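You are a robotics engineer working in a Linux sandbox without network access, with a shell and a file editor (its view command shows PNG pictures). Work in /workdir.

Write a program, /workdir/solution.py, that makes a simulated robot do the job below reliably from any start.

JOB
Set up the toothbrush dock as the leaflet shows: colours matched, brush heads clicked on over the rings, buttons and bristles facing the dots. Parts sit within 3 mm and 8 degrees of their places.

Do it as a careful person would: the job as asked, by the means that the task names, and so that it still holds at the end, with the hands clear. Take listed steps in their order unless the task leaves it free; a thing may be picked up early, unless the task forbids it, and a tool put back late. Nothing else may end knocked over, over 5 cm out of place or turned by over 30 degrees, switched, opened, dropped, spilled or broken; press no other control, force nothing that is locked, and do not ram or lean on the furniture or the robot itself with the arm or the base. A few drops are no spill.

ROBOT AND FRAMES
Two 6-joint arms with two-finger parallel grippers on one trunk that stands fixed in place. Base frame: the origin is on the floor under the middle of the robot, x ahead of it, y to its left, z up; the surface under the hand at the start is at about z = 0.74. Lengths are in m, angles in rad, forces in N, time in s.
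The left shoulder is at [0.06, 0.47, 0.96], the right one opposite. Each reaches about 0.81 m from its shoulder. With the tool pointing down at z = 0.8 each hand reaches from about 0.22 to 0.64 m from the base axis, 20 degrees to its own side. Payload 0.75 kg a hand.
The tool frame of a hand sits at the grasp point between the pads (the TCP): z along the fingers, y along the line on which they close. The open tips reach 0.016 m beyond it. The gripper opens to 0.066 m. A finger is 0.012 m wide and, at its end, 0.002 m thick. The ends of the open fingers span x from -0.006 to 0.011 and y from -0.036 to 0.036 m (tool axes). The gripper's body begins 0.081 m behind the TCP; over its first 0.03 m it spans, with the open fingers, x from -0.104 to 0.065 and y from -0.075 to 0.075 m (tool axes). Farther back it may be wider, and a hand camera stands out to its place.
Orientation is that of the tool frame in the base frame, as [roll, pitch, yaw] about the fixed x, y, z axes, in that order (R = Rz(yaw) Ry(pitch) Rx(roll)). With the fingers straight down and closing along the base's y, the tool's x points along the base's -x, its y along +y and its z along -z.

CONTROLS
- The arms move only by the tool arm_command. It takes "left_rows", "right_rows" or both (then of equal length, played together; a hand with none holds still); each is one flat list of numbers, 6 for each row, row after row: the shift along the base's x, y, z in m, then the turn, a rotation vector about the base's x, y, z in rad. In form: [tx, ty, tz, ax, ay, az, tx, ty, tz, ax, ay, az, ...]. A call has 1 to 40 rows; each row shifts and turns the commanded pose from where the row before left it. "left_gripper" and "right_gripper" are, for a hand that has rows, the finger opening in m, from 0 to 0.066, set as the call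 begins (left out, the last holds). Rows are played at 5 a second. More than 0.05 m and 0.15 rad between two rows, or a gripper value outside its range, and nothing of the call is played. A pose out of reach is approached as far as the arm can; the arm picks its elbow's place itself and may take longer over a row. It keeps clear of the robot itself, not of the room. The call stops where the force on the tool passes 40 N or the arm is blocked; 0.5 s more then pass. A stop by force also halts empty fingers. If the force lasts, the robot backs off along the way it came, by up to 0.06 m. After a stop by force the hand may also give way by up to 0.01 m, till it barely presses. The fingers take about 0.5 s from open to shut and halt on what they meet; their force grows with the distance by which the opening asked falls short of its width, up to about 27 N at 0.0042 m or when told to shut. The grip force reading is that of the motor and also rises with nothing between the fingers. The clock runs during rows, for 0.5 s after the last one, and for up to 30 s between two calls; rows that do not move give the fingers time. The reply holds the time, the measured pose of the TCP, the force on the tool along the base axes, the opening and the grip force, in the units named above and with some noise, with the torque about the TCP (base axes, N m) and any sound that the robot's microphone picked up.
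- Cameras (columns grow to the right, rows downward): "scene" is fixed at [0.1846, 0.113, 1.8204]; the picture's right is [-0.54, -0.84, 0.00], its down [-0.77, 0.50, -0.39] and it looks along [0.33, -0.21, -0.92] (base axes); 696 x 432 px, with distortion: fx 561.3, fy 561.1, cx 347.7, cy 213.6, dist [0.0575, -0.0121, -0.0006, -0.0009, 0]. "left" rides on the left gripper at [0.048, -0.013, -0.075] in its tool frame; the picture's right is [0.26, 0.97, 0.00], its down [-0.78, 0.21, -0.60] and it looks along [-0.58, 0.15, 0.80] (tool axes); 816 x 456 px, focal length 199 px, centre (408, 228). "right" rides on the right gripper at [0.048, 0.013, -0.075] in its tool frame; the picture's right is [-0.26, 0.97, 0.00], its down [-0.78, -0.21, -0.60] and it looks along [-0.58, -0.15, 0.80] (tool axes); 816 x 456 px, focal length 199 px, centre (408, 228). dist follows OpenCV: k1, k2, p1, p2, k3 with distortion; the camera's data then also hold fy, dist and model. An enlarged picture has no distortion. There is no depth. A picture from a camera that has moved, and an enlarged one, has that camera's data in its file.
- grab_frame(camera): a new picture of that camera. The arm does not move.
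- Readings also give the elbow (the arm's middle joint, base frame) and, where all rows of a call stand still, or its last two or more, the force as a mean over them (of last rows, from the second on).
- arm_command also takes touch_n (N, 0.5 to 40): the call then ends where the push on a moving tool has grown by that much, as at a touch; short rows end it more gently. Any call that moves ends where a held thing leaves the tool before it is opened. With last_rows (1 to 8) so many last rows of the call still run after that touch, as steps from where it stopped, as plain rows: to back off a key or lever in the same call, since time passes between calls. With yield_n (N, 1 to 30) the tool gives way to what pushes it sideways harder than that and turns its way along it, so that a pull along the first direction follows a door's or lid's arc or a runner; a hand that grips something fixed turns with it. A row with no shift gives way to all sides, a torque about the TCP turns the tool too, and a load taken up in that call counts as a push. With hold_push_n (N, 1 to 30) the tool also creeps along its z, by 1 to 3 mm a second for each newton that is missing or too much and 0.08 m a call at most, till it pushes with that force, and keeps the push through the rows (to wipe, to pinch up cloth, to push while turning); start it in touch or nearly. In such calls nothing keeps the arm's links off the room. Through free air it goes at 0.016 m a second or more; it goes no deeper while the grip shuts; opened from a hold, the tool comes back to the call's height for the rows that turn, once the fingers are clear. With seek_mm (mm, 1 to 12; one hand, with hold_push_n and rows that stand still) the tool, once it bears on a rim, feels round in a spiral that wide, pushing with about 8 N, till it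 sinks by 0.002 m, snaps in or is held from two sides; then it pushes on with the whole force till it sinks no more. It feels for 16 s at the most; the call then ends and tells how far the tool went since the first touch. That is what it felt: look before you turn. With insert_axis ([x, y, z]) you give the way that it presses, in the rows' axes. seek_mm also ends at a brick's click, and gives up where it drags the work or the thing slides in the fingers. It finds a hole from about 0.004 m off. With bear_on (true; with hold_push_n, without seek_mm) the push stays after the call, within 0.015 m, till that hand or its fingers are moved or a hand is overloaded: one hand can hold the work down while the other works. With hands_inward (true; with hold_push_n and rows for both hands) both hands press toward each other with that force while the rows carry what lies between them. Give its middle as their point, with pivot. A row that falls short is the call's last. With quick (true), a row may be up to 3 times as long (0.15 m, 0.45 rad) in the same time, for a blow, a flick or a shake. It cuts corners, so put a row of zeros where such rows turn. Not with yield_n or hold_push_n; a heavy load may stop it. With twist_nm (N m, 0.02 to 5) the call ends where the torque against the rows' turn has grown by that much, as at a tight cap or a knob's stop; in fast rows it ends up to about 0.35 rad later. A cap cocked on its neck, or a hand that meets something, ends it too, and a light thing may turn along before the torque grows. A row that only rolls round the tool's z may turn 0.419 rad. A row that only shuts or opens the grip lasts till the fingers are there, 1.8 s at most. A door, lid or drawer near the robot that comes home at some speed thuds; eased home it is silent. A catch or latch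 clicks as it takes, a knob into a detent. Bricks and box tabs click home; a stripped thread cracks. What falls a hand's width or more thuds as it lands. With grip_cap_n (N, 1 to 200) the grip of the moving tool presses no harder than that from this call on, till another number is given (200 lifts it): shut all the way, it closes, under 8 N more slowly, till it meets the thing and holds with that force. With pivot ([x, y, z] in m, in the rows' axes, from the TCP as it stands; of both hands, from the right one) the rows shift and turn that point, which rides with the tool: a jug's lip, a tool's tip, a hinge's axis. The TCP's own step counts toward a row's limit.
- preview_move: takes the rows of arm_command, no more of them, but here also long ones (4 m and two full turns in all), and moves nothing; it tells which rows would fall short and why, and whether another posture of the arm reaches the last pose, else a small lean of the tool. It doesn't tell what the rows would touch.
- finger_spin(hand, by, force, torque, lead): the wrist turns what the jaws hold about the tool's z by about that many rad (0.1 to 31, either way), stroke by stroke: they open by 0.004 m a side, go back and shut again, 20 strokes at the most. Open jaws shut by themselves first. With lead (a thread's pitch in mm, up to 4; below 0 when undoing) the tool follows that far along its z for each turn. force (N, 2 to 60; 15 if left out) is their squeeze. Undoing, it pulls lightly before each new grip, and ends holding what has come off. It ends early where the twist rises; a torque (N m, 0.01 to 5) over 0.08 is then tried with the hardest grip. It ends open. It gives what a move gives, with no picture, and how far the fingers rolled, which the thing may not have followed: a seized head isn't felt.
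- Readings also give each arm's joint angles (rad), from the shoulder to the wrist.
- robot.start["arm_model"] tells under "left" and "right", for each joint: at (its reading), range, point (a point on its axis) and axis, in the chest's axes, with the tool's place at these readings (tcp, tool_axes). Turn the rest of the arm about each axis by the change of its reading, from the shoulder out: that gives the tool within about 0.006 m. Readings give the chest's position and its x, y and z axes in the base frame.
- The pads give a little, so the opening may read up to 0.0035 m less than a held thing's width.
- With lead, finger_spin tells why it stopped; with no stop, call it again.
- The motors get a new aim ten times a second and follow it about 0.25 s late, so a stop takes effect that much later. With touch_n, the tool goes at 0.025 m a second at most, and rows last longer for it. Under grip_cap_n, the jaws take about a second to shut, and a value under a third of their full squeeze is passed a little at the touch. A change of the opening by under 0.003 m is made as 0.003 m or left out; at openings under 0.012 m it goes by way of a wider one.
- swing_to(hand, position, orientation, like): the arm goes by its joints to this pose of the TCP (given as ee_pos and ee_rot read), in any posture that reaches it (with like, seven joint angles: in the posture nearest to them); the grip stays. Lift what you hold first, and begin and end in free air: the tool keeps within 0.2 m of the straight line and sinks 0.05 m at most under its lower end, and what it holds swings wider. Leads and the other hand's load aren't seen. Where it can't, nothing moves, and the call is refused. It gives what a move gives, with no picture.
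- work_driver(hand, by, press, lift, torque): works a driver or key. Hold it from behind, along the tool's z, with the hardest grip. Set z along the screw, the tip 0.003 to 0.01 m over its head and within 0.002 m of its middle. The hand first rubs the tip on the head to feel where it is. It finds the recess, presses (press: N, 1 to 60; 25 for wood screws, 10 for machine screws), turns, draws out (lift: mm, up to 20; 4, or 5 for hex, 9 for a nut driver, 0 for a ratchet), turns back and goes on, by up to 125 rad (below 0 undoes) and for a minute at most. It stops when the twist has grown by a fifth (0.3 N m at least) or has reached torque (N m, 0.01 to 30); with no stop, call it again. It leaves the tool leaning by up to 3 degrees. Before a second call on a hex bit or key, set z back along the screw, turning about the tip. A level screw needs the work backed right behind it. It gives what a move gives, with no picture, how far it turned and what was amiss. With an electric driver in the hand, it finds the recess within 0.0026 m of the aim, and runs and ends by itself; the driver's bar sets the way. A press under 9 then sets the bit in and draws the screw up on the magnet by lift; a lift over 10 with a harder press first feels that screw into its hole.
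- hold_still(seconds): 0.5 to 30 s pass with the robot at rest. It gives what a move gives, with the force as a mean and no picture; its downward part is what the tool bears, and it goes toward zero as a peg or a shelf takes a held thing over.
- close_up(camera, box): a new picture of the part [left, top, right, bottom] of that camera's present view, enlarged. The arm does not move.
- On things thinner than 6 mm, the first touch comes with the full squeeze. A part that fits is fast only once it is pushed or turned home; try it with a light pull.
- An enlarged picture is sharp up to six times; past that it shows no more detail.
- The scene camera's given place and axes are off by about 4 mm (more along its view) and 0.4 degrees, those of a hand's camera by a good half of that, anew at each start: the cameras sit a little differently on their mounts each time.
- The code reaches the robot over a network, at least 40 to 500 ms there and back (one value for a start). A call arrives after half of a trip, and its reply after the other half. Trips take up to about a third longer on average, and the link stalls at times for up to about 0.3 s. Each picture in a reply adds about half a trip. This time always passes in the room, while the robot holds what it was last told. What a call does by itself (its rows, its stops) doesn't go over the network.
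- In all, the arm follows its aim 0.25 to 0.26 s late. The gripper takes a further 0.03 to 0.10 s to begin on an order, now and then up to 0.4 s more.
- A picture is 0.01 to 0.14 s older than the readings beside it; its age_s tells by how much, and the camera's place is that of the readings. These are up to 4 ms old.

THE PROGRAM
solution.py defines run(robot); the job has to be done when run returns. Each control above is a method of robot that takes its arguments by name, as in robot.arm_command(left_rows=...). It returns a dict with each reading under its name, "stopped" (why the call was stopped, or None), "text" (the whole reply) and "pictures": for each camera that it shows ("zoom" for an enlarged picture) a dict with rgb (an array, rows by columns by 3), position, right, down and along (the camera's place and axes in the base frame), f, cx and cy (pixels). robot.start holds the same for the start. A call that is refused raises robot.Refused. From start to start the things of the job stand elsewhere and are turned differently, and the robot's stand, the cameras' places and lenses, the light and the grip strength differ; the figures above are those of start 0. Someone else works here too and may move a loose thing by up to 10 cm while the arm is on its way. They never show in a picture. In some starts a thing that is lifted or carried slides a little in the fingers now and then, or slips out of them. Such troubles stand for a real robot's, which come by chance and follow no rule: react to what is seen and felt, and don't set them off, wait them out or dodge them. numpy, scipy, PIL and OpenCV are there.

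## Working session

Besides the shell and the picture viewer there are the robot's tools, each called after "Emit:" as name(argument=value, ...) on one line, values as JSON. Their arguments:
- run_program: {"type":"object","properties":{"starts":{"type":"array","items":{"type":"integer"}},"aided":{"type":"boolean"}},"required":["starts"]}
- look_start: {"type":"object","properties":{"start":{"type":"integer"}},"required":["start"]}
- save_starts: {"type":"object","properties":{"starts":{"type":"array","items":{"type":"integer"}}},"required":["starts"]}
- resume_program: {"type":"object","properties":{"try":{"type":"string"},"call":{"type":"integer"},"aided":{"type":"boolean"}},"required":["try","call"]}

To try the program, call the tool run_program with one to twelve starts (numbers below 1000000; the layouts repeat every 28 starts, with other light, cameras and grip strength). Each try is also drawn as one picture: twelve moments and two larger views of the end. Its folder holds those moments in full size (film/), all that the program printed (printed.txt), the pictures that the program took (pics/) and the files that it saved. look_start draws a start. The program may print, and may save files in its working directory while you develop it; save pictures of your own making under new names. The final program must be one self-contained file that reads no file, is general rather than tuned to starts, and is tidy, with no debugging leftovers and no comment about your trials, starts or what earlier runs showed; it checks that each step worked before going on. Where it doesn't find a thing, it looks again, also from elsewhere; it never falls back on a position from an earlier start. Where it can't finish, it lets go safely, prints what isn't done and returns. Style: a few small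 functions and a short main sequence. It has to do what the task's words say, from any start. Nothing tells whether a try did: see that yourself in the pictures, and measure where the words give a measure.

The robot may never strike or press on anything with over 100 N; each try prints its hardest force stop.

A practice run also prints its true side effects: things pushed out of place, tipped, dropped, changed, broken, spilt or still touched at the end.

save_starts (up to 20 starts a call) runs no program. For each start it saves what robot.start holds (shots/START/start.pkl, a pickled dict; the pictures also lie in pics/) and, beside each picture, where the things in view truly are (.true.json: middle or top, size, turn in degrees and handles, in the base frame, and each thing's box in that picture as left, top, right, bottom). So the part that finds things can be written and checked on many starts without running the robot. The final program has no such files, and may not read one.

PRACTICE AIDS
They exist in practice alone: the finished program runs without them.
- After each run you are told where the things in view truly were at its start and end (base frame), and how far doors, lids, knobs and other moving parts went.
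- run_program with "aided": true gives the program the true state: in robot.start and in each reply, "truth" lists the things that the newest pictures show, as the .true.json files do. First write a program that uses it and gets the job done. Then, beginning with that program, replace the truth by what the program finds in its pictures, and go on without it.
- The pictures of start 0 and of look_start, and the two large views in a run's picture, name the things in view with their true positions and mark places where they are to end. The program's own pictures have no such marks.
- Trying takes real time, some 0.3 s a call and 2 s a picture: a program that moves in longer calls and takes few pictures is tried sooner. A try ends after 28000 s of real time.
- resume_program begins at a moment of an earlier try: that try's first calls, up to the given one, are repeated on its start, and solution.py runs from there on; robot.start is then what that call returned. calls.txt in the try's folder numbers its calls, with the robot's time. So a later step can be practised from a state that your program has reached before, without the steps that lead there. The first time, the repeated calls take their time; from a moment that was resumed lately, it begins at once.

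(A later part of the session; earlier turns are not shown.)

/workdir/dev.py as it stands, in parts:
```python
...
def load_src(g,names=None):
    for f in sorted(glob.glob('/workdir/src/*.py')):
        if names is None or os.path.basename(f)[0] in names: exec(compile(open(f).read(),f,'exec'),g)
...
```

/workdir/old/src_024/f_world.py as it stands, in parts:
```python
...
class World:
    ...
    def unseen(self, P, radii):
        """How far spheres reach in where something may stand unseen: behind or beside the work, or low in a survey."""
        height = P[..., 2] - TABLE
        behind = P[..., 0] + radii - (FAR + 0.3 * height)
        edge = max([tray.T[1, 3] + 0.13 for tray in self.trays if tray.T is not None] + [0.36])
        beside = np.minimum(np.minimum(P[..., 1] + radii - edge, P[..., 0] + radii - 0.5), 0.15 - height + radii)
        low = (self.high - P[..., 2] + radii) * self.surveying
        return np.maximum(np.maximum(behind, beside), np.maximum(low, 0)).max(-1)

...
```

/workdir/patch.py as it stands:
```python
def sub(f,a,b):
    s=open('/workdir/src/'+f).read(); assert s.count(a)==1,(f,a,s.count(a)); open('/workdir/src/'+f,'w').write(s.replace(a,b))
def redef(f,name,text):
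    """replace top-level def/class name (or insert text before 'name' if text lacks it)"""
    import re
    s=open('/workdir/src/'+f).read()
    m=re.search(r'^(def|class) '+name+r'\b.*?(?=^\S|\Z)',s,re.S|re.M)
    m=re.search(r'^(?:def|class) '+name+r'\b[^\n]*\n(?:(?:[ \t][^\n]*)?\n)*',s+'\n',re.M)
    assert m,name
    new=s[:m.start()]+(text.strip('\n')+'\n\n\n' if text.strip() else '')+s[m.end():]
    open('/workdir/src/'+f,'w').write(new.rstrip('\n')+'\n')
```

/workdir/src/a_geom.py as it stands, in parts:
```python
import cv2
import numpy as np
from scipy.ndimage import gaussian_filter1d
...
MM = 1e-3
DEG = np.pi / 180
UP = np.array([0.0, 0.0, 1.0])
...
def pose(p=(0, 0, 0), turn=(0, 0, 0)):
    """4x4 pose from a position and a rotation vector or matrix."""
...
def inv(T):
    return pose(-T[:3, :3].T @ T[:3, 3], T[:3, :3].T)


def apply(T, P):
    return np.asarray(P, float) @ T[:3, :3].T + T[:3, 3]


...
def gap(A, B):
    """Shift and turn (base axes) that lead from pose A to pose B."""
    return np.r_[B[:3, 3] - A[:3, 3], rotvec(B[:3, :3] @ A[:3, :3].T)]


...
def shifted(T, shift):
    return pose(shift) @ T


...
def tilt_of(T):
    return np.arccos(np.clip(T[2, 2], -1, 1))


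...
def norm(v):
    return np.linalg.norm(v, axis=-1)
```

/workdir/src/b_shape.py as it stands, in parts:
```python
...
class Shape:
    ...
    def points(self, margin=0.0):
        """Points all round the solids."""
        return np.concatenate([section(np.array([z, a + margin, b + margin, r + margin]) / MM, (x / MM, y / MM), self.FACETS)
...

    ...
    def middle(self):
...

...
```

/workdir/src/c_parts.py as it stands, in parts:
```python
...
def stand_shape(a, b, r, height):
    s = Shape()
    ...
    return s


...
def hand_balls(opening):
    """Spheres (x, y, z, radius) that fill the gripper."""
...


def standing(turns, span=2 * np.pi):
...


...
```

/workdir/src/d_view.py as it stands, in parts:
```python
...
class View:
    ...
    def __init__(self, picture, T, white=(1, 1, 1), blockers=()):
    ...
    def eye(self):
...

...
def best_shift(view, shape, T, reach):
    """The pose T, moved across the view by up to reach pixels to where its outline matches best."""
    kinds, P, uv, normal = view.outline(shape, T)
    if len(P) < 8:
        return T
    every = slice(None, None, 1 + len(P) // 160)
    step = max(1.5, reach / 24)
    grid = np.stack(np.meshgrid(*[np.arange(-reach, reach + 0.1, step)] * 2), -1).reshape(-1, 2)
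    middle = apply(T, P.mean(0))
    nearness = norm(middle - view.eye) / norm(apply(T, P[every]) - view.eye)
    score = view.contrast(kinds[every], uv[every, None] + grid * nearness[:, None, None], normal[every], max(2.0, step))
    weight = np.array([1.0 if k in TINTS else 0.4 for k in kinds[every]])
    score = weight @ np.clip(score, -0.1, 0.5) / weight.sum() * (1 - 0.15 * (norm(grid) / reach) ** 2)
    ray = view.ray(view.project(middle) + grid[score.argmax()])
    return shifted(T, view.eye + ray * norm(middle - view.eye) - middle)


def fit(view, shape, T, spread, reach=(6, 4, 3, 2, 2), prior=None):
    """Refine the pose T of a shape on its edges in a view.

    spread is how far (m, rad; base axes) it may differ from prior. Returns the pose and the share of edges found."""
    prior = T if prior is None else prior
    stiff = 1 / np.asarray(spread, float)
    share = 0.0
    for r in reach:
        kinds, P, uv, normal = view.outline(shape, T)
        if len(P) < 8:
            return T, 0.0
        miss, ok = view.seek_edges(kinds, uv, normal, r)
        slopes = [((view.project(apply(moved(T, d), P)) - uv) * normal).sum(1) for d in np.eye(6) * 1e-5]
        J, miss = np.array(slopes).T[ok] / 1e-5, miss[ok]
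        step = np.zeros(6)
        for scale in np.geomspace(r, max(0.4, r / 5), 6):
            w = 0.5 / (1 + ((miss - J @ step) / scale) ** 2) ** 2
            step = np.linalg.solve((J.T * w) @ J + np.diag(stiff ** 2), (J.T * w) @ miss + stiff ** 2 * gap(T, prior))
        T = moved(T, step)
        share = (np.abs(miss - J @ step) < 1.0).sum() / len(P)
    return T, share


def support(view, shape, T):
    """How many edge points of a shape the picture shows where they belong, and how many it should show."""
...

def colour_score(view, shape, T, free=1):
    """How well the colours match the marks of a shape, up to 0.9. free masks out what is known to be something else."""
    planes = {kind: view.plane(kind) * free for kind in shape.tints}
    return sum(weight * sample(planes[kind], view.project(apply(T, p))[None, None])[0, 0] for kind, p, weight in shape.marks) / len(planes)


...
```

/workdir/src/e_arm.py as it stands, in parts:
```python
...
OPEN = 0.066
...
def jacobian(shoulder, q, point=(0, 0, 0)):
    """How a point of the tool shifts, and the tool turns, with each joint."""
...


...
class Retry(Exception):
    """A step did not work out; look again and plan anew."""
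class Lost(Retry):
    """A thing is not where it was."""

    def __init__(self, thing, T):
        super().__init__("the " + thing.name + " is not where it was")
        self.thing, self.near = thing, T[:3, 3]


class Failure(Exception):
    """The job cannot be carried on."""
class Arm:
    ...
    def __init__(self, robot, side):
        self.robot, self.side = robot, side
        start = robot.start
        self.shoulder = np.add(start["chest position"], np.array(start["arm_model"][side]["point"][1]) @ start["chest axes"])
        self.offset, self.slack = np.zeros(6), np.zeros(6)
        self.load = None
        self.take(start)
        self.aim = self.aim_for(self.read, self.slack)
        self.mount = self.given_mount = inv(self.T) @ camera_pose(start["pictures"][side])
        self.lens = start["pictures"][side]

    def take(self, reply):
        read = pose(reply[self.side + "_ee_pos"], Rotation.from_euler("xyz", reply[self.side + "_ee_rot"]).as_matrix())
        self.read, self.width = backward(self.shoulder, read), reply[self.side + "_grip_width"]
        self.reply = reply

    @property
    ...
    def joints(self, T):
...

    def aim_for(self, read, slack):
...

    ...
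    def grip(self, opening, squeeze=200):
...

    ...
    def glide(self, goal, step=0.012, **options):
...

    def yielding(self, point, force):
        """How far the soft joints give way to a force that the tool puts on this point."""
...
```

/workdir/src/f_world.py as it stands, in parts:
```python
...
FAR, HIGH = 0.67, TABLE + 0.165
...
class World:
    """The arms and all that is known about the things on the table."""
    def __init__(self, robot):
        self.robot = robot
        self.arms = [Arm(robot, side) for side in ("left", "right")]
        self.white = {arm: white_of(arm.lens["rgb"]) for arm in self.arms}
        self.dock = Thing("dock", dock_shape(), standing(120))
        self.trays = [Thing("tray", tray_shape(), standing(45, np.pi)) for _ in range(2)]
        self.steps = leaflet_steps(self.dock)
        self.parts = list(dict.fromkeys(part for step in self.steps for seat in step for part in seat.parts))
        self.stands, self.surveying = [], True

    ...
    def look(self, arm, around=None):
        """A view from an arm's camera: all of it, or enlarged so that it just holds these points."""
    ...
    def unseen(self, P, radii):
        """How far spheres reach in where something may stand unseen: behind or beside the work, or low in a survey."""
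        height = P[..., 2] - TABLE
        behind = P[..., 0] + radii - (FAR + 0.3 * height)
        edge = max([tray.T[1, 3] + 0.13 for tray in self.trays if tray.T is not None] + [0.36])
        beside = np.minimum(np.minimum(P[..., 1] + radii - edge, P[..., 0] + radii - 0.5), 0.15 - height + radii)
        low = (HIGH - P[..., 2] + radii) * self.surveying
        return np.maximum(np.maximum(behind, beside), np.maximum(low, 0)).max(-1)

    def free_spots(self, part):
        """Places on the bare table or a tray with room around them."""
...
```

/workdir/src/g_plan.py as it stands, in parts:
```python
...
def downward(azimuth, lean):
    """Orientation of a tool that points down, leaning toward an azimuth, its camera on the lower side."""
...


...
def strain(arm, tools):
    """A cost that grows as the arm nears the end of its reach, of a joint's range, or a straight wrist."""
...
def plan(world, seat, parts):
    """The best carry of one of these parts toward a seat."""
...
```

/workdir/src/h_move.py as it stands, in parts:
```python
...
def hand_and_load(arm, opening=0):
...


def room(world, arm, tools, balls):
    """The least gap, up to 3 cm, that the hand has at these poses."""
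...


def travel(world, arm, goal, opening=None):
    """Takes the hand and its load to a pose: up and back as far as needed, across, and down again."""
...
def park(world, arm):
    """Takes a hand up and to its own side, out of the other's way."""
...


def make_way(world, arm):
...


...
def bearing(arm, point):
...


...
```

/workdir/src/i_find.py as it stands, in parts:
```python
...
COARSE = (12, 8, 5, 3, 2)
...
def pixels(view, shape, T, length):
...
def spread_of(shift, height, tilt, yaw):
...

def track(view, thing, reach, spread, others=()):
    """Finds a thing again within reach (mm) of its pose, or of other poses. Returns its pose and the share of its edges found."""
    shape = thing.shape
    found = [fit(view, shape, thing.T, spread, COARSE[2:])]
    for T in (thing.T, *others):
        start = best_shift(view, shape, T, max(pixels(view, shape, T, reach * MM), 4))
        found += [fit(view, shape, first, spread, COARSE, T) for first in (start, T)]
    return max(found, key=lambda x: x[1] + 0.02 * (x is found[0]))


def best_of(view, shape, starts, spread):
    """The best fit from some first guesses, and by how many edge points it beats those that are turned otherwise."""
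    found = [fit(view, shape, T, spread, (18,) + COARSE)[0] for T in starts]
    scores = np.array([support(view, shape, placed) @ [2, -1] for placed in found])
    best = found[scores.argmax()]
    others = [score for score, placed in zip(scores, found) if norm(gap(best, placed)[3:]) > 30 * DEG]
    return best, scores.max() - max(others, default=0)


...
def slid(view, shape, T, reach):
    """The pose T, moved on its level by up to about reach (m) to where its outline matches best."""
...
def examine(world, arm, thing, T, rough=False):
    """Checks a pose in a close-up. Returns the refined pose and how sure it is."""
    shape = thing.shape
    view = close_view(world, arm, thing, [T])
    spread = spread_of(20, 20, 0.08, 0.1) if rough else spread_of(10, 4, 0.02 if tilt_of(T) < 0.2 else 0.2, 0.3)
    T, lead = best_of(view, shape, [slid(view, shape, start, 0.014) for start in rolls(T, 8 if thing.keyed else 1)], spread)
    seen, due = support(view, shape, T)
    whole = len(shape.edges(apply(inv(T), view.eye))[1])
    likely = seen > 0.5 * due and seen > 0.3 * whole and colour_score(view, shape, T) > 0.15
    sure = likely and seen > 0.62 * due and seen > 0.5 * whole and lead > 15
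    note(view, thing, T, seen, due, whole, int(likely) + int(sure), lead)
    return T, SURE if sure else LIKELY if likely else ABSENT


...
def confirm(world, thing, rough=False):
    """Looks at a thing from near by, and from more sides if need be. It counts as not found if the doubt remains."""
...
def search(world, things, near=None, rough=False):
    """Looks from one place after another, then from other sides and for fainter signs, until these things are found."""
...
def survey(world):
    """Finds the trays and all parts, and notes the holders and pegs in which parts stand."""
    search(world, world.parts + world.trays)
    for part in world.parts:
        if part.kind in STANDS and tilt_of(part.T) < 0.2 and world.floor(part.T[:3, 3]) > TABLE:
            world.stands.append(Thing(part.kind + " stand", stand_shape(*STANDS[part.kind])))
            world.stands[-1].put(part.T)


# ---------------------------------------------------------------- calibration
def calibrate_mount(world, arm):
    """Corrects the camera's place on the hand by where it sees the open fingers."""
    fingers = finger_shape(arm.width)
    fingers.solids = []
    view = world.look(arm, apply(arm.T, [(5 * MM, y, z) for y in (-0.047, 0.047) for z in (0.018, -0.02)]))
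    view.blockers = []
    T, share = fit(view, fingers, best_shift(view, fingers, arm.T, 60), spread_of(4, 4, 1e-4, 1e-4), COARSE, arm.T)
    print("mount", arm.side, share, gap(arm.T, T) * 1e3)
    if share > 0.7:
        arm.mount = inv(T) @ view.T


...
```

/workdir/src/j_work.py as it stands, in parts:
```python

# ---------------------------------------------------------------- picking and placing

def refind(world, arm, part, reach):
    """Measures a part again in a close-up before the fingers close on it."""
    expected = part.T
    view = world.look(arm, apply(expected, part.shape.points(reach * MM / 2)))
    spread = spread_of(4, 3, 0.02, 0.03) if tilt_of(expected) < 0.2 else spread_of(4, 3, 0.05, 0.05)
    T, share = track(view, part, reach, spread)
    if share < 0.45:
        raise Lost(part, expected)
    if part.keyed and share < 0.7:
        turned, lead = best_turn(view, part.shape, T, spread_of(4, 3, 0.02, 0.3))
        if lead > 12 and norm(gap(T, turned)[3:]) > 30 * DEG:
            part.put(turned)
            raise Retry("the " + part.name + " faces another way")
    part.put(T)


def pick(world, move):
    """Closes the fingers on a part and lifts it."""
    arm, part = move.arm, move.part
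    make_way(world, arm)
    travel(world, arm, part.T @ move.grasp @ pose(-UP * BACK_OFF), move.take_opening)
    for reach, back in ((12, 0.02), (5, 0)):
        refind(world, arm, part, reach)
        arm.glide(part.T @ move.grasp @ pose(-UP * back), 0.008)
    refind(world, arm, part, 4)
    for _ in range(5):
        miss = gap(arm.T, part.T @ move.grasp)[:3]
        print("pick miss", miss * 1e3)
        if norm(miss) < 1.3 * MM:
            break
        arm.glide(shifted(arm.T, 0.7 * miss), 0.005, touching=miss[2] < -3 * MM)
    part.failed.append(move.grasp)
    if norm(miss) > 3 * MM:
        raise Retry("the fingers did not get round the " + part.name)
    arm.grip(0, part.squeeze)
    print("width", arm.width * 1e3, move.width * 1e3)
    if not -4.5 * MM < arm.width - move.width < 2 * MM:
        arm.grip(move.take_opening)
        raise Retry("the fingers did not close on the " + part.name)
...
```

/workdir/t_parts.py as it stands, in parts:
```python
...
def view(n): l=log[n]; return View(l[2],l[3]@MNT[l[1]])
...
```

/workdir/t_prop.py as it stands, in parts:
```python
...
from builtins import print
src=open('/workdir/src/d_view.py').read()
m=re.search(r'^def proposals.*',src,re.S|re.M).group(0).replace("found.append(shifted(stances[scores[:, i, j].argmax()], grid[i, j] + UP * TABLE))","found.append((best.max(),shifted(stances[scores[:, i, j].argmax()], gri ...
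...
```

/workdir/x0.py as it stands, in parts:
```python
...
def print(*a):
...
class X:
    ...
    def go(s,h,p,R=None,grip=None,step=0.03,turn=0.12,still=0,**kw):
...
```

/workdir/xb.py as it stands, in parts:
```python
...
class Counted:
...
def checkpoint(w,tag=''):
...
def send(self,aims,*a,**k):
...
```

```bash
cd /workdir && cat > p1.py <<'E'
from patch import *
redef('i_find.py','rolls','''
def rolls(T, pivot=(0, 0, 0)):
    """The pose T in eight turns about a line along its axis."""
    return [T @ pose(pivot) @ turn @ inv(pose(pivot)) for turn in standing(8)]
''')
sub('i_find.py','''    T, lead = best_of(view, shape, [slid(view, shape, start, 0.014) for start in rolls(T, 8 if thing.keyed else 1)], spread)
''','''    if thing.kind == "handle" and tilt_of(T) < 0.2:
        view.blockers.append((stand_shape(60, 60, 1, 14), T))
    T, lead = best_of(view, shape, [slid(view, shape, start, 0.014) for start in (rolls(T, shape.heart) if thing.keyed else [T])], spread)
    if thing.keyed and colour_score(view, shape, T) > 0.1:
        T, lead = best_of(view, shape, rolls(T), spread)
''')
sub('i_find.py','and lead > 15','and (lead > 15 or not thing.keyed)')
E
python3 p1.py; (python3 t_ex.py head,handle 024_start3 024_start27 > o1.txt 2>&1 & python3 t_ex.py head,handle 024_start1 022_start21 022_start7 > o2.txt 2>&1; wait); cat o1.txt o2.txt | cut -c1-130 | awk '{$5="";print}' | grep -v " -> 2 .* -\?[0-3] [0-9.]*s$"; cat o1.txt o2.txt | grep -c "> 2"
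```

```text
start3 t044 teal handle  45/47/226 -> 0 0.73 0.15 n44 lead 2 col 0.50 err [ 8. -5. -2.] 17 0.4s
start3 t045 pink handle  227/269/269 -> 1 0.88 0.78 n198 lead 4 col 0.46 err [ 3. 0. -1.] -0 0.6s
start3 t046 blue handle  190/221/221 -> 1 0.86 0.78 n196 lead 7 col 0.30 err [ 3. 1. -1.] 180 0.6s
start3 t047 yellow handle  240/280/280 -> 1 0.87 0.78 n207 lead 2 col 0.47 err [ 4. -1. -1.] 1 0.7s
start3 t087 teal handle  165/363/363 -> 0 0.49 0.43 n265 lead 1 col 0.85 err [ 3. -6. -5.] 175 0.8s
start3 t138 head OK  -> 0 0.44 0.44 n57 lead 12 col 0.70 err [-2. -7. 1.] -0 0.5s
start27 t014 blue handle  19/37/306 -> 0 0.70 0.02 n10 lead 0 col 0.18 err [ -8. -13. 0.] 168 0.3s
start27 t046 teal handle  39/41/211 -> 0 1.00 0.09 n19 lead 0 col 0.48 err [-2. -1. -0.] -0 0.5s
start27 t047 pink handle  222/286/289 -> 1 0.83 0.74 n212 lead 12 col 0.63 err [-3. 1. 1.] 180 0.7s
start27 t048 pink handle  86/268/310 -> 0 0.22 0.16 n176 lead 5 col 0.49 err [11. -5. -4.] 154 0.8s
start27 t049 blue handle  200/240/240 -> 1 0.91 0.81 n212 lead 10 col 0.38 err [-2. 0. 0.] 180 0.7s
start27 t050 yellow handle  222/258/258 -> 1 0.92 0.82 n192 lead 6 col 0.31 err [-4. -1. 1.] 0 0.7s
start27 t063 teal handle  143/353/353 -> 1 0.53 0.47 n262 lead 3 col 0.76 err [-7. -5. -4.] -146 1.0s
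start27 t070 pink handle  152/219/381 -> 1 0.90 0.42 n141 lead 0 col 0.21 err [-2. 6. 1.] -178 0.9s
start27 t076 pink handle  24/93/200 -> 1 0.79 0.31 n75 lead 3 col 0.43 err [-3. 0. -0.] 176 0.8s
start27 t087 pink handle  129/162/380 -> 1 0.94 0.31 n127 lead 42 col 0.31 err [-7. -2. 2.] 0 0.9s
start27 t088 pink handle  122/129/378 -> 1 0.96 0.33 n129 lead 60 col 0.32 err [-6. -1. 1.] 1 0.8s
start27 t091 pink handle  251/306/306 -> 1 0.82 0.76 n278 lead 5 col 0.32 err [-3. 1. 1.] 0 1.0s
start27 t092 pink handle  28/225/261 -> 0 0.18 0.13 n198 lead 26 col 0.18 err [18. 2. -6.] 140 1.0s
start1 t040 teal handle  188/216/216 -> 1 0.93 0.85 n164 lead 4 col 0.51 err [-4. 1. 3.] 0 0.7s
start1 t041 blue handle  146/206/336 -> 1 0.81 0.35 n120 lead 10 col 0.38 err [-3. 1. 2.] -179 0.8s
start1 t042 blue handle  69/132/354 -> 0 0.59 0.18 n86 lead 1 col 0.25 err [-0. -8. 1.] -1 0.8s
start1 t043 yellow handle  266/311/311 -> 1 0.84 0.78 n288 lead 15 col 0.25 err [-4. 0. 3.] 1 0.9s
39
```

```bash
cd /workdir && cat > p1.py <<'E'
from patch import *
sub('d_view.py','''    spread is how far (m, rad; base axes) it may differ from prior. Returns the pose and the share of edges found."""''','''    spread is how far (m, rad; base axes) it may differ from prior."""''')
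sub('d_view.py','''    share = 0.0
    for r in reach:''','''    for r in reach:''')
sub('d_view.py','''            return T, 0.0
        miss, ok''','''            break
        miss, ok''')
sub('d_view.py','''        share = (np.abs(miss - J @ step) < 1.0).sum() / len(P)
    return T, share''','''    return T''')
sub('d_view.py','reach=(6, 4, 3, 2, 2), prior=None','reach, prior=None')
sub('d_view.py','''def colour_score(''','''def share(view, shape, T):
    seen, due = support(view, shape, T)
    return seen / max(due, 16)


def colour_score(''')
redef('i_find.py','track','''
def track(view, thing, reach, spread, others=()):
    """Finds a thing again within reach (mm) of its pose, or near other poses. Returns its pose and the share of its edges found."""
    shape, T = thing.shape, thing.T
    start = best_shift(view, shape, T, max(pixels(view, shape, T, reach * MM), 4))
    found = [fit(view, shape, T, spread, COARSE[2:])] + [fit(view, shape, first, spread, COARSE, T) for first in (start, T)]
    found += [fit(view, shape, other, spread, (18,) + COARSE) for other in others]
    scores = [support(view, shape, placed) @ [2, -1] - 4 * (k > 0) - 10 * (k > 2) for k, placed in enumerate(found)]
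    T = found[np.argmax(scores)]
    return T, share(view, shape, T)
''')
sub('i_find.py','(18,) + COARSE)[0] for T in starts]','(18,) + COARSE) for T in starts]')
sub('i_find.py','''    T, share = fit(view, fingers, best_shift(view, fingers, arm.T, 60), spread_of(4, 4, 1e-4, 1e-4), COARSE, arm.T)
    print("mount", arm.side, share, gap(arm.T, T) * 1e3)
    if share > 0.7:''','''    T = fit(view, fingers, best_shift(view, fingers, arm.T, 60), spread_of(4, 4, 1e-4, 1e-4), COARSE, arm.T)
    print("mount", arm.side, share(view, fingers, T), gap(arm.T, T) * 1e3)
    if share(view, fingers, T) > 0.7:''')
sub('f_world.py','self.stands, self.surveying = [], True','self.stands, self.lost, self.surveying, self.high = [], {}, True, HIGH')
sub('f_world.py','HIGH - P','self.high - P')
sub('e_arm.py','''    def __init__(self, thing, T):
        super().__init__("the " + thing.name + " is not where it was")
        self.thing, self.near = thing, T[:3, 3]''','''    def __init__(self, thing):
        super().__init__("the " + thing.name + " is not where it was")
        self.thing = thing''')
sub('e_arm.py','''        self.load = None
        self.take(start)''','''        self.load, self.snapped = None, False
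        self.take(start)''')
sub('e_arm.py','''        self.reply = reply
''','''        self.reply, self.snapped = reply, self.snapped or "heard: snap" in reply.get("text", "")
''')
open('/workdir/src/j_work.py','w').write('''

# ---------------------------------------------------------------- picking

def refind(world, arm, part, reach):
    """Measures a part again in a close-up before the fingers close on it."""
    view = world.look(arm, apply(part.T, part.shape.points(reach * MM / 2)))
    T, found = track(view, part, reach, spread_of(4, 3, 0.02, 0.03) if tilt_of(part.T) < 0.2 else spread_of(4, 3, 0.05, 0.05))
    if found < 0.4:
        raise Lost(part)
    if part.keyed and found < 0.7:
        turned, lead = best_of(view, part.shape, rolls(T), spread_of(4, 3, 0.02, 0.3))
        if lead > 25 and norm(gap(T, turned)[3:]) > 30 * DEG:
            part.put(turned)
            raise Retry("the " + part.name + " faces another way")
    part.put(T)


def reach_for(world, move):
    """Brings the open fingers round a part, looking again and again on the way."""
    arm, part = move.arm, move.part
    for back in (0.11, BACK_OFF):
        stop = part.T @ move.grasp @ pose(-UP * back)
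        if back == BACK_OFF or (strain(arm, stop) < 3 and room(world, arm, stop, hand_balls(OPEN)) > 0.015):
            travel(world, arm, stop, move.take_opening)
            refind(world, arm, part, 12)
    for back in (0.02, 0):
        arm.glide(part.T @ move.grasp @ pose(-UP * back), 0.008)
        refind(world, arm, part, 5)
    for _ in range(5):
        miss = gap(arm.T, part.T @ move.grasp)[:3]
        print("pick miss", miss * 1e3)
        if norm(miss) < 1.3 * MM:
            return
        arm.glide(shifted(arm.T, 0.7 * miss), 0.005, touching=miss[2] < -3 * MM)
    if norm(miss) > 3 * MM:
        raise Retry("the fingers did not get round the " + part.name)


def pick(world, move):
    """Closes the fingers on a part and lifts it."""
    arm, part = move.arm, move.part
    part.failed.append(move.grasp)
    make_way(world, arm)
    reach_for(world, move)
    arm.grip(0, part.squeeze)
    print("width", arm.width * 1e3, move.width * 1e3)
    if not -4.5 * MM < arm.width - move.width < 2 * MM:
        arm.grip(move.take_opening)
        raise Retry("the fingers did not close on the " + part.name)
    part.failed.pop()
    arm.load = part
    part.put(shifted(part.T, -arm.T[:3, 1] * apply(inv(arm.T) @ part.T, UP * move.grasp[2, 3])[1]), arm)
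    arm.glide(shifted(arm.T, UP * LIFT), 0.006)
    check_load(world, arm)


def check_load(world, arm):
    """Measures how the part now sits in the fingers, where it may have slid down or swung. Returns whether it has."""
    part, before, pads = arm.load, arm.load.T, arm.T @ pose((3.5 * MM, 0, 9 * MM))
    slides = [shifted(before, -UP * drop) for drop in np.arange(0, min(0.8 * part.shape.middle[2], 0.035), 0.008)]
    swings = [pads @ pose(turn=(0, swing * DEG, 0)) @ inv(pads) @ T for T in slides[::2] for swing in range(-100, 101, 10)]
    for others, spread in ((slides, spread_of(3, 3, 0.04, 0.03)), (swings, spread_of(5, 5, 0.1, 0.1))):
        view = world.look(arm, np.concatenate([apply(T, part.shape.points(5 * MM)) for T in others]))
        T, found = track(view, part, 4, spread, others[1:])
        if found > 0.45:
            part.put(T, arm)
            break
    step = gap(before, part.T)
    return norm(step[:3]) > 5 * MM or norm(step[3:]) > 6 * DEG


# ---------------------------------------------------------------- placing

def offset(move):
    """Shift and turn of the carried part from its goal."""
    return gap(move.goal, move.part.T)


def check_base(world, move):
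    """Measures the dock or handle that is to take the part."""
    base = move.seat.base
    if base is not None:
        around = apply(move.goal, np.r_[np.eye(3), -np.eye(3)] * 0.055) if base is world.dock else apply(base.T, base.shape.points(5 * MM))
        T, found = track(world.look(move.arm, around), base, 9, spread_of(4, 4, 0.015, 0.02))
        if found < 0.4:
            raise Lost(base)
        base.put(T, base.carrier)


def sight(world, move):
    """Measures the carried part and its base from one place."""
    if check_load(world, move.arm):
        raise Retry("the " + move.part.name + " has slid in the fingers")
    check_base(world, move)


def steer(move, height, aside=0, touching=False):
    """Brings the carried part to a height over its goal, and most of the way to it sideways."""
    miss = UP * height + aside - offset(move)[:3]
    move.arm.glide(shifted(move.arm.T, miss * [0.7, 0.7, 1]), 0.005, touching=touching)
    print("  h %.1f" % (height * 1e3), offset(move) * 1e3, move.arm.reply[move.arm.side + "_wrist_force"])


def lower(move, start, aside):
    """Lowers the carried part in short steps until it bears on something, lining it up just over the entry."""
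    entry, stride = move.seat.entry, 3.2 * MM
    heights = entry + 1.5 * MM - stride * np.arange(-8, 12)
    for height in heights[(heights < start - MM) & (heights > (-4.5 if move.seat.base else -12) * MM)]:
        for _ in range(5 if move.seat.base and entry < height < entry + stride else 1):
            steer(move, height, aside, touching=height < entry)
            if norm((offset(move)[:3] - aside)[:2]) < 0.7 * MM:
                break
        if height < entry and offset(move)[2] > height + 3.5 * MM:
            return


def insert(world, move):
    """Carries the part over its seat and lowers it in, feeling round where it catches on a rim."""
    arm, part, seat = move.arm, move.part, move.seat
    rests = 5.5 * MM if part.kind == "head" or seat.base is None else 2.5 * MM
    travel(world, arm, shifted(move.goal, UP * (seat.depth + 0.02)) @ inv(part.place))
    sight(world, move)
    height, arm.snapped = seat.depth + 0.006, False
    for attempt in range(9):
        arm.glide(shifted(move.goal, UP * (height + 0.005)) @ inv(part.place), 0.006)
        aside = 0.5 * MM * (attempt // 2) * np.array([np.cos(2.4 * attempt), np.sin(2.4 * attempt), 0])
        steer(move, height, aside)
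        sight(world, move)
        lower(move, height, aside)
        if arm.snapped:
            return
        sight(world, move)
        print("attempt", attempt, part.name, offset(move) * 1e3)
        if offset(move)[2] < rests:
            return
        height = max(offset(move)[2], seat.entry) + 0.005
        arm.glide(shifted(arm.T, UP * (height - offset(move)[2])), 0.005)
    raise Retry("the " + part.name + " does not go in")


def press(move):
    """Pushes a head home, straight and ever harder, until it snaps."""
    arm, part = move.arm, move.part
    q, bias = arm.joints(shifted(move.goal, UP * 3 * MM) @ inv(part.place)), np.zeros(6)
    with suppress(Retry):
        for force in np.arange(4, 41, 3):
            if arm.snapped:
                return
            arm.send([arm.aim_for(q - arm.offset, arm.yielding(part.T[:3, 3], -UP * force) + bias)] * 2)
            print("  F", force, offset(move) * 1e3, arm.reply[arm.side + "_wrist_force"])
            miss = gap(part.T, move.goal) * [1, 1, 0, 1, 1, 1]
            bias += 0.5 * np.linalg.solve(jacobian(arm.shoulder, arm.q, part.place[:3, 3]), miss)


def let_go(arm, opening):
    """Eases off, opens the fingers and backs away along them."""
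    arm.slack = np.zeros(6)
    arm.send([arm.aim_for(arm.read, 0)])
    arm.load.put(arm.load.T)
    arm.load = None
    arm.grip(opening)
    arm.glide(arm.T @ pose(-UP * BACK_OFF), 0.008)


def check_seat(world, move):
    """Looks whether the part that was let go has stayed where it belongs."""
    part, seat = move.part, move.seat
    part.put(move.goal, seat.base)
    with suppress(Lost):
        check_base(world, move)
    T, found = track(world.look(move.arm, apply(part.T, part.shape.points(6 * MM))), part, 6, spread_of(3, 3, 0.04, 0.05))
    miss = gap(move.goal, T)
    print("placed", part.name, seat.name, "%.2f" % found, miss * 1e3)
    part.put(T)
    if found < 0.35:
        raise Lost(part)
    if seat.base is not None and (norm(miss[:3]) > 3 * MM or norm(miss[3:5 + part.keyed]) > 7 * DEG):
        raise Retry("the " + part.name + " does not sit right")


def place(world, move):
    """Seats the carried part, or stands it on a spot. A head counts as seated by its click."""
    arm, part, seat = move.arm, move.part, move.seat
    insert(world, move)
    clicks = part.kind == "head" and seat.base is not None
    if clicks:
        press(move)
        seat.part = part if arm.snapped else None
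    let_go(arm, move.leave_opening)
    if clicks and not seat.part:
        raise Retry("the head did not click on")
    with suppress(Retry if clicks else ()):
        check_seat(world, move)
    if seat.base is not None:
        part.put(move.goal, seat.base)
        seat.part = part


def set_down(world, arm):
    """Lays or stands what a hand holds on a free spot, in whatever way it can, and lets go."""
    part, tools = arm.load, []
    for spot in world.free_spots(part):
        for R in downward(bearing(arm, spot.T[:3, 3]), LEANS):
            T = pose(turn=R) @ part.place
            foot = np.r_[apply(T, part.shape.middle)[:2], apply(T, part.shape.points())[:, 2].min() - MM]
            tools.append(pose(spot.T[:3, 3] - foot, R))
    tools = np.array(tools)
    free = np.minimum(room(world, arm, tools, hand_balls(arm.width + 0.016)) + 0.01, room(world, arm, shifted(tools, UP * 0.012), hand_and_load(arm)))
    tilt = np.arccos(np.abs((tools @ part.place)[:, 2, 2]))
    goal = tools[(strain(arm, tools) + 400 * np.maximum(0.012 - free, 0) + 5 * np.sin(2 * tilt)).argmin()]
    travel(world, arm, shifted(goal, UP * 0.03))
    arm.glide(goal, 0.005)
    world.lost[part] = part.T
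    let_go(arm, arm.width + 0.016)


def carry(world, seat):
    """Takes a part to a seat, or to a free spot on the way there. Returns whether the seat is filled."""
    if seat.part is None and not any(arm.load for arm in world.arms):
        move = plan(world, seat, [part for part in seat.parts if part.carrier is None])
        print(">>", seat.name, move.arm.side, "%.1f" % move.cost, move.seat.name, move.grasp[:3, 3] * 1e3, "lean %.0f" % (np.arccos(-move.grasp[2, 2]) / DEG))
        if move.cost >= NO_WAY:
            raise Lost(move.part)
        pick(world, move)
    for arm in world.arms:
        if arm.load:
            move = plan(world, seat, [arm.load])
            print("  >", "%.1f" % move.cost, move.seat.name)
            place(world, move) if move.cost < NO_WAY else set_down(world, arm)
    return seat.part is not None


# ---------------------------------------------------------------- troubles

def relocate(world, thing, last):
    """Finds a thing that was last seen at a pose: first in a seat close by, else anywhere."""
    for arm in world.arms:
        park(world, arm)
    world.high = max([HIGH] + [apply(part.T, part.shape.points())[:, 2].max() + 0.015 for part in world.things
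                               if thing is world.dock and not isinstance(part.carrier, Arm)])
    places = [seat.T for seat in world.seats if thing in seat.parts and seat.part is None and seat.T is not None] or [last]
    thing.put(next((T for T in places if norm((T - last)[:2, 3]) < 0.02), None))
    if thing.T is not None:
        confirm(world, thing)
    search(world, [thing], last[:3, 3])


def recover(world):
    """Finds out what the hands still hold, lifts it clear, and looks for what has moved or fallen."""
    for arm in world.arms:
        if arm.load:
            part = arm.load
            with suppress(Retry):
                arm.grip(0, part.squeeze)
            if arm.width < 4 * MM:
                part.put(part.T)
                arm.load, world.lost[part] = None, part.T
            if room(world, arm, arm.T, hand_and_load(arm)) < 0.015:
                arm.glide(shifted(arm.T, UP * 0.04), 0.006)
    for thing, last in list(world.lost.items()):
        relocate(world, thing, last)
        del world.lost[thing]


def persist(world, action, *details):
    """Repeats an action until it reports success, with a recovery before each new try."""
    for _ in range(14):
        try:
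            recover(world)
            if action(world, *details):
                return
        except Lost as trouble:
            print("!! LOST", trouble)
            thing = trouble.thing if trouble.thing.carrier is None else world.dock
            world.lost[thing] = thing.T
        except Retry as trouble:
            print("!! RETRY", trouble)
    raise Failure("too many tries")
''')
sub('a_geom.py','import cv2\n','from contextlib import suppress\n\nimport cv2\n')
sub('f_world.py','''        self.parts = list(dict.fromkeys(part for step in self.steps for seat in step for part in seat.parts))''','''        self.seats = [seat for step in self.steps for seat in step]
        self.parts = list(dict.fromkeys(part for seat in self.seats for part in seat.parts))''')
sub('i_find.py','''            world.stands[-1].put(part.T)
''','''            world.stands[-1].put(part.T)
    return True
''')
s=open('/workdir/src/i_find.py').read()
s=s.rstrip('\n')+'\n    return len({arm for arm, _, _ in sights}) == 2\n'
open('/workdir/src/i_find.py','w').write(s)
E
python3 p1.py; cat > solution.py <<'E'
exec(open('/workdir/xa.py').read()); load_src(globals()); exec(open('/workdir/xb.py').read())
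def run(robot):
    w=World(Counted(robot)); t=time.time()
    try:
        persist(w,calibrate); checkpoint(w,'calib %.0f'%(time.time()-t))
        persist(w,survey); checkpoint(w,'survey %.0f'%(time.time()-t))
        for step in w.steps:
            for seat in sorted(step,key=lambda s:-norm(s.T[:3,3]-w.arms[1].shoulder)):
                persist(w,carry,seat); checkpoint(w,seat.name+' %.0f'%(time.time()-t))
    except Failure as f:
        print('!! FAILURE',f); return
    for a in w.arms: park(w,a)
E
grep -n "print" x0.py | head -5; python3 t_plan.py 0 5 8 2>&1 | tail -5
```

```text
3:np.set_printoptions(precision=4,suppress=True,linewidth=150)
8:def print(*a):
11:    builtins.print(*a,file=_f,flush=True)
28:        print(h,'to',p,'err mm',(q-p)*1e3,'deg',np.degrees(Rot.from_matrix(Q@R.T).as_rotvec()),'F',s.last[h+'_wrist_force'],s.last['stopped'],'real %.1f'%(time.time()-t),list(s.last.get('pictures',{})))
0 l10r0 l10r0 l10r0 l10r0 | r2 r2 r4 r2 | r3 r2 r2 r1 | r10l1 l16r1 | 80s
5 l5 l9 l5 l0 | r2 r2 r2 r2 | r2 r2 r2 r1 | r7 r0 | 22s
8 l3 l1 l0 l0 | r4 r3 r3 r2 | r5 r3 r3 r2 | r1000 l1 | 19s
```

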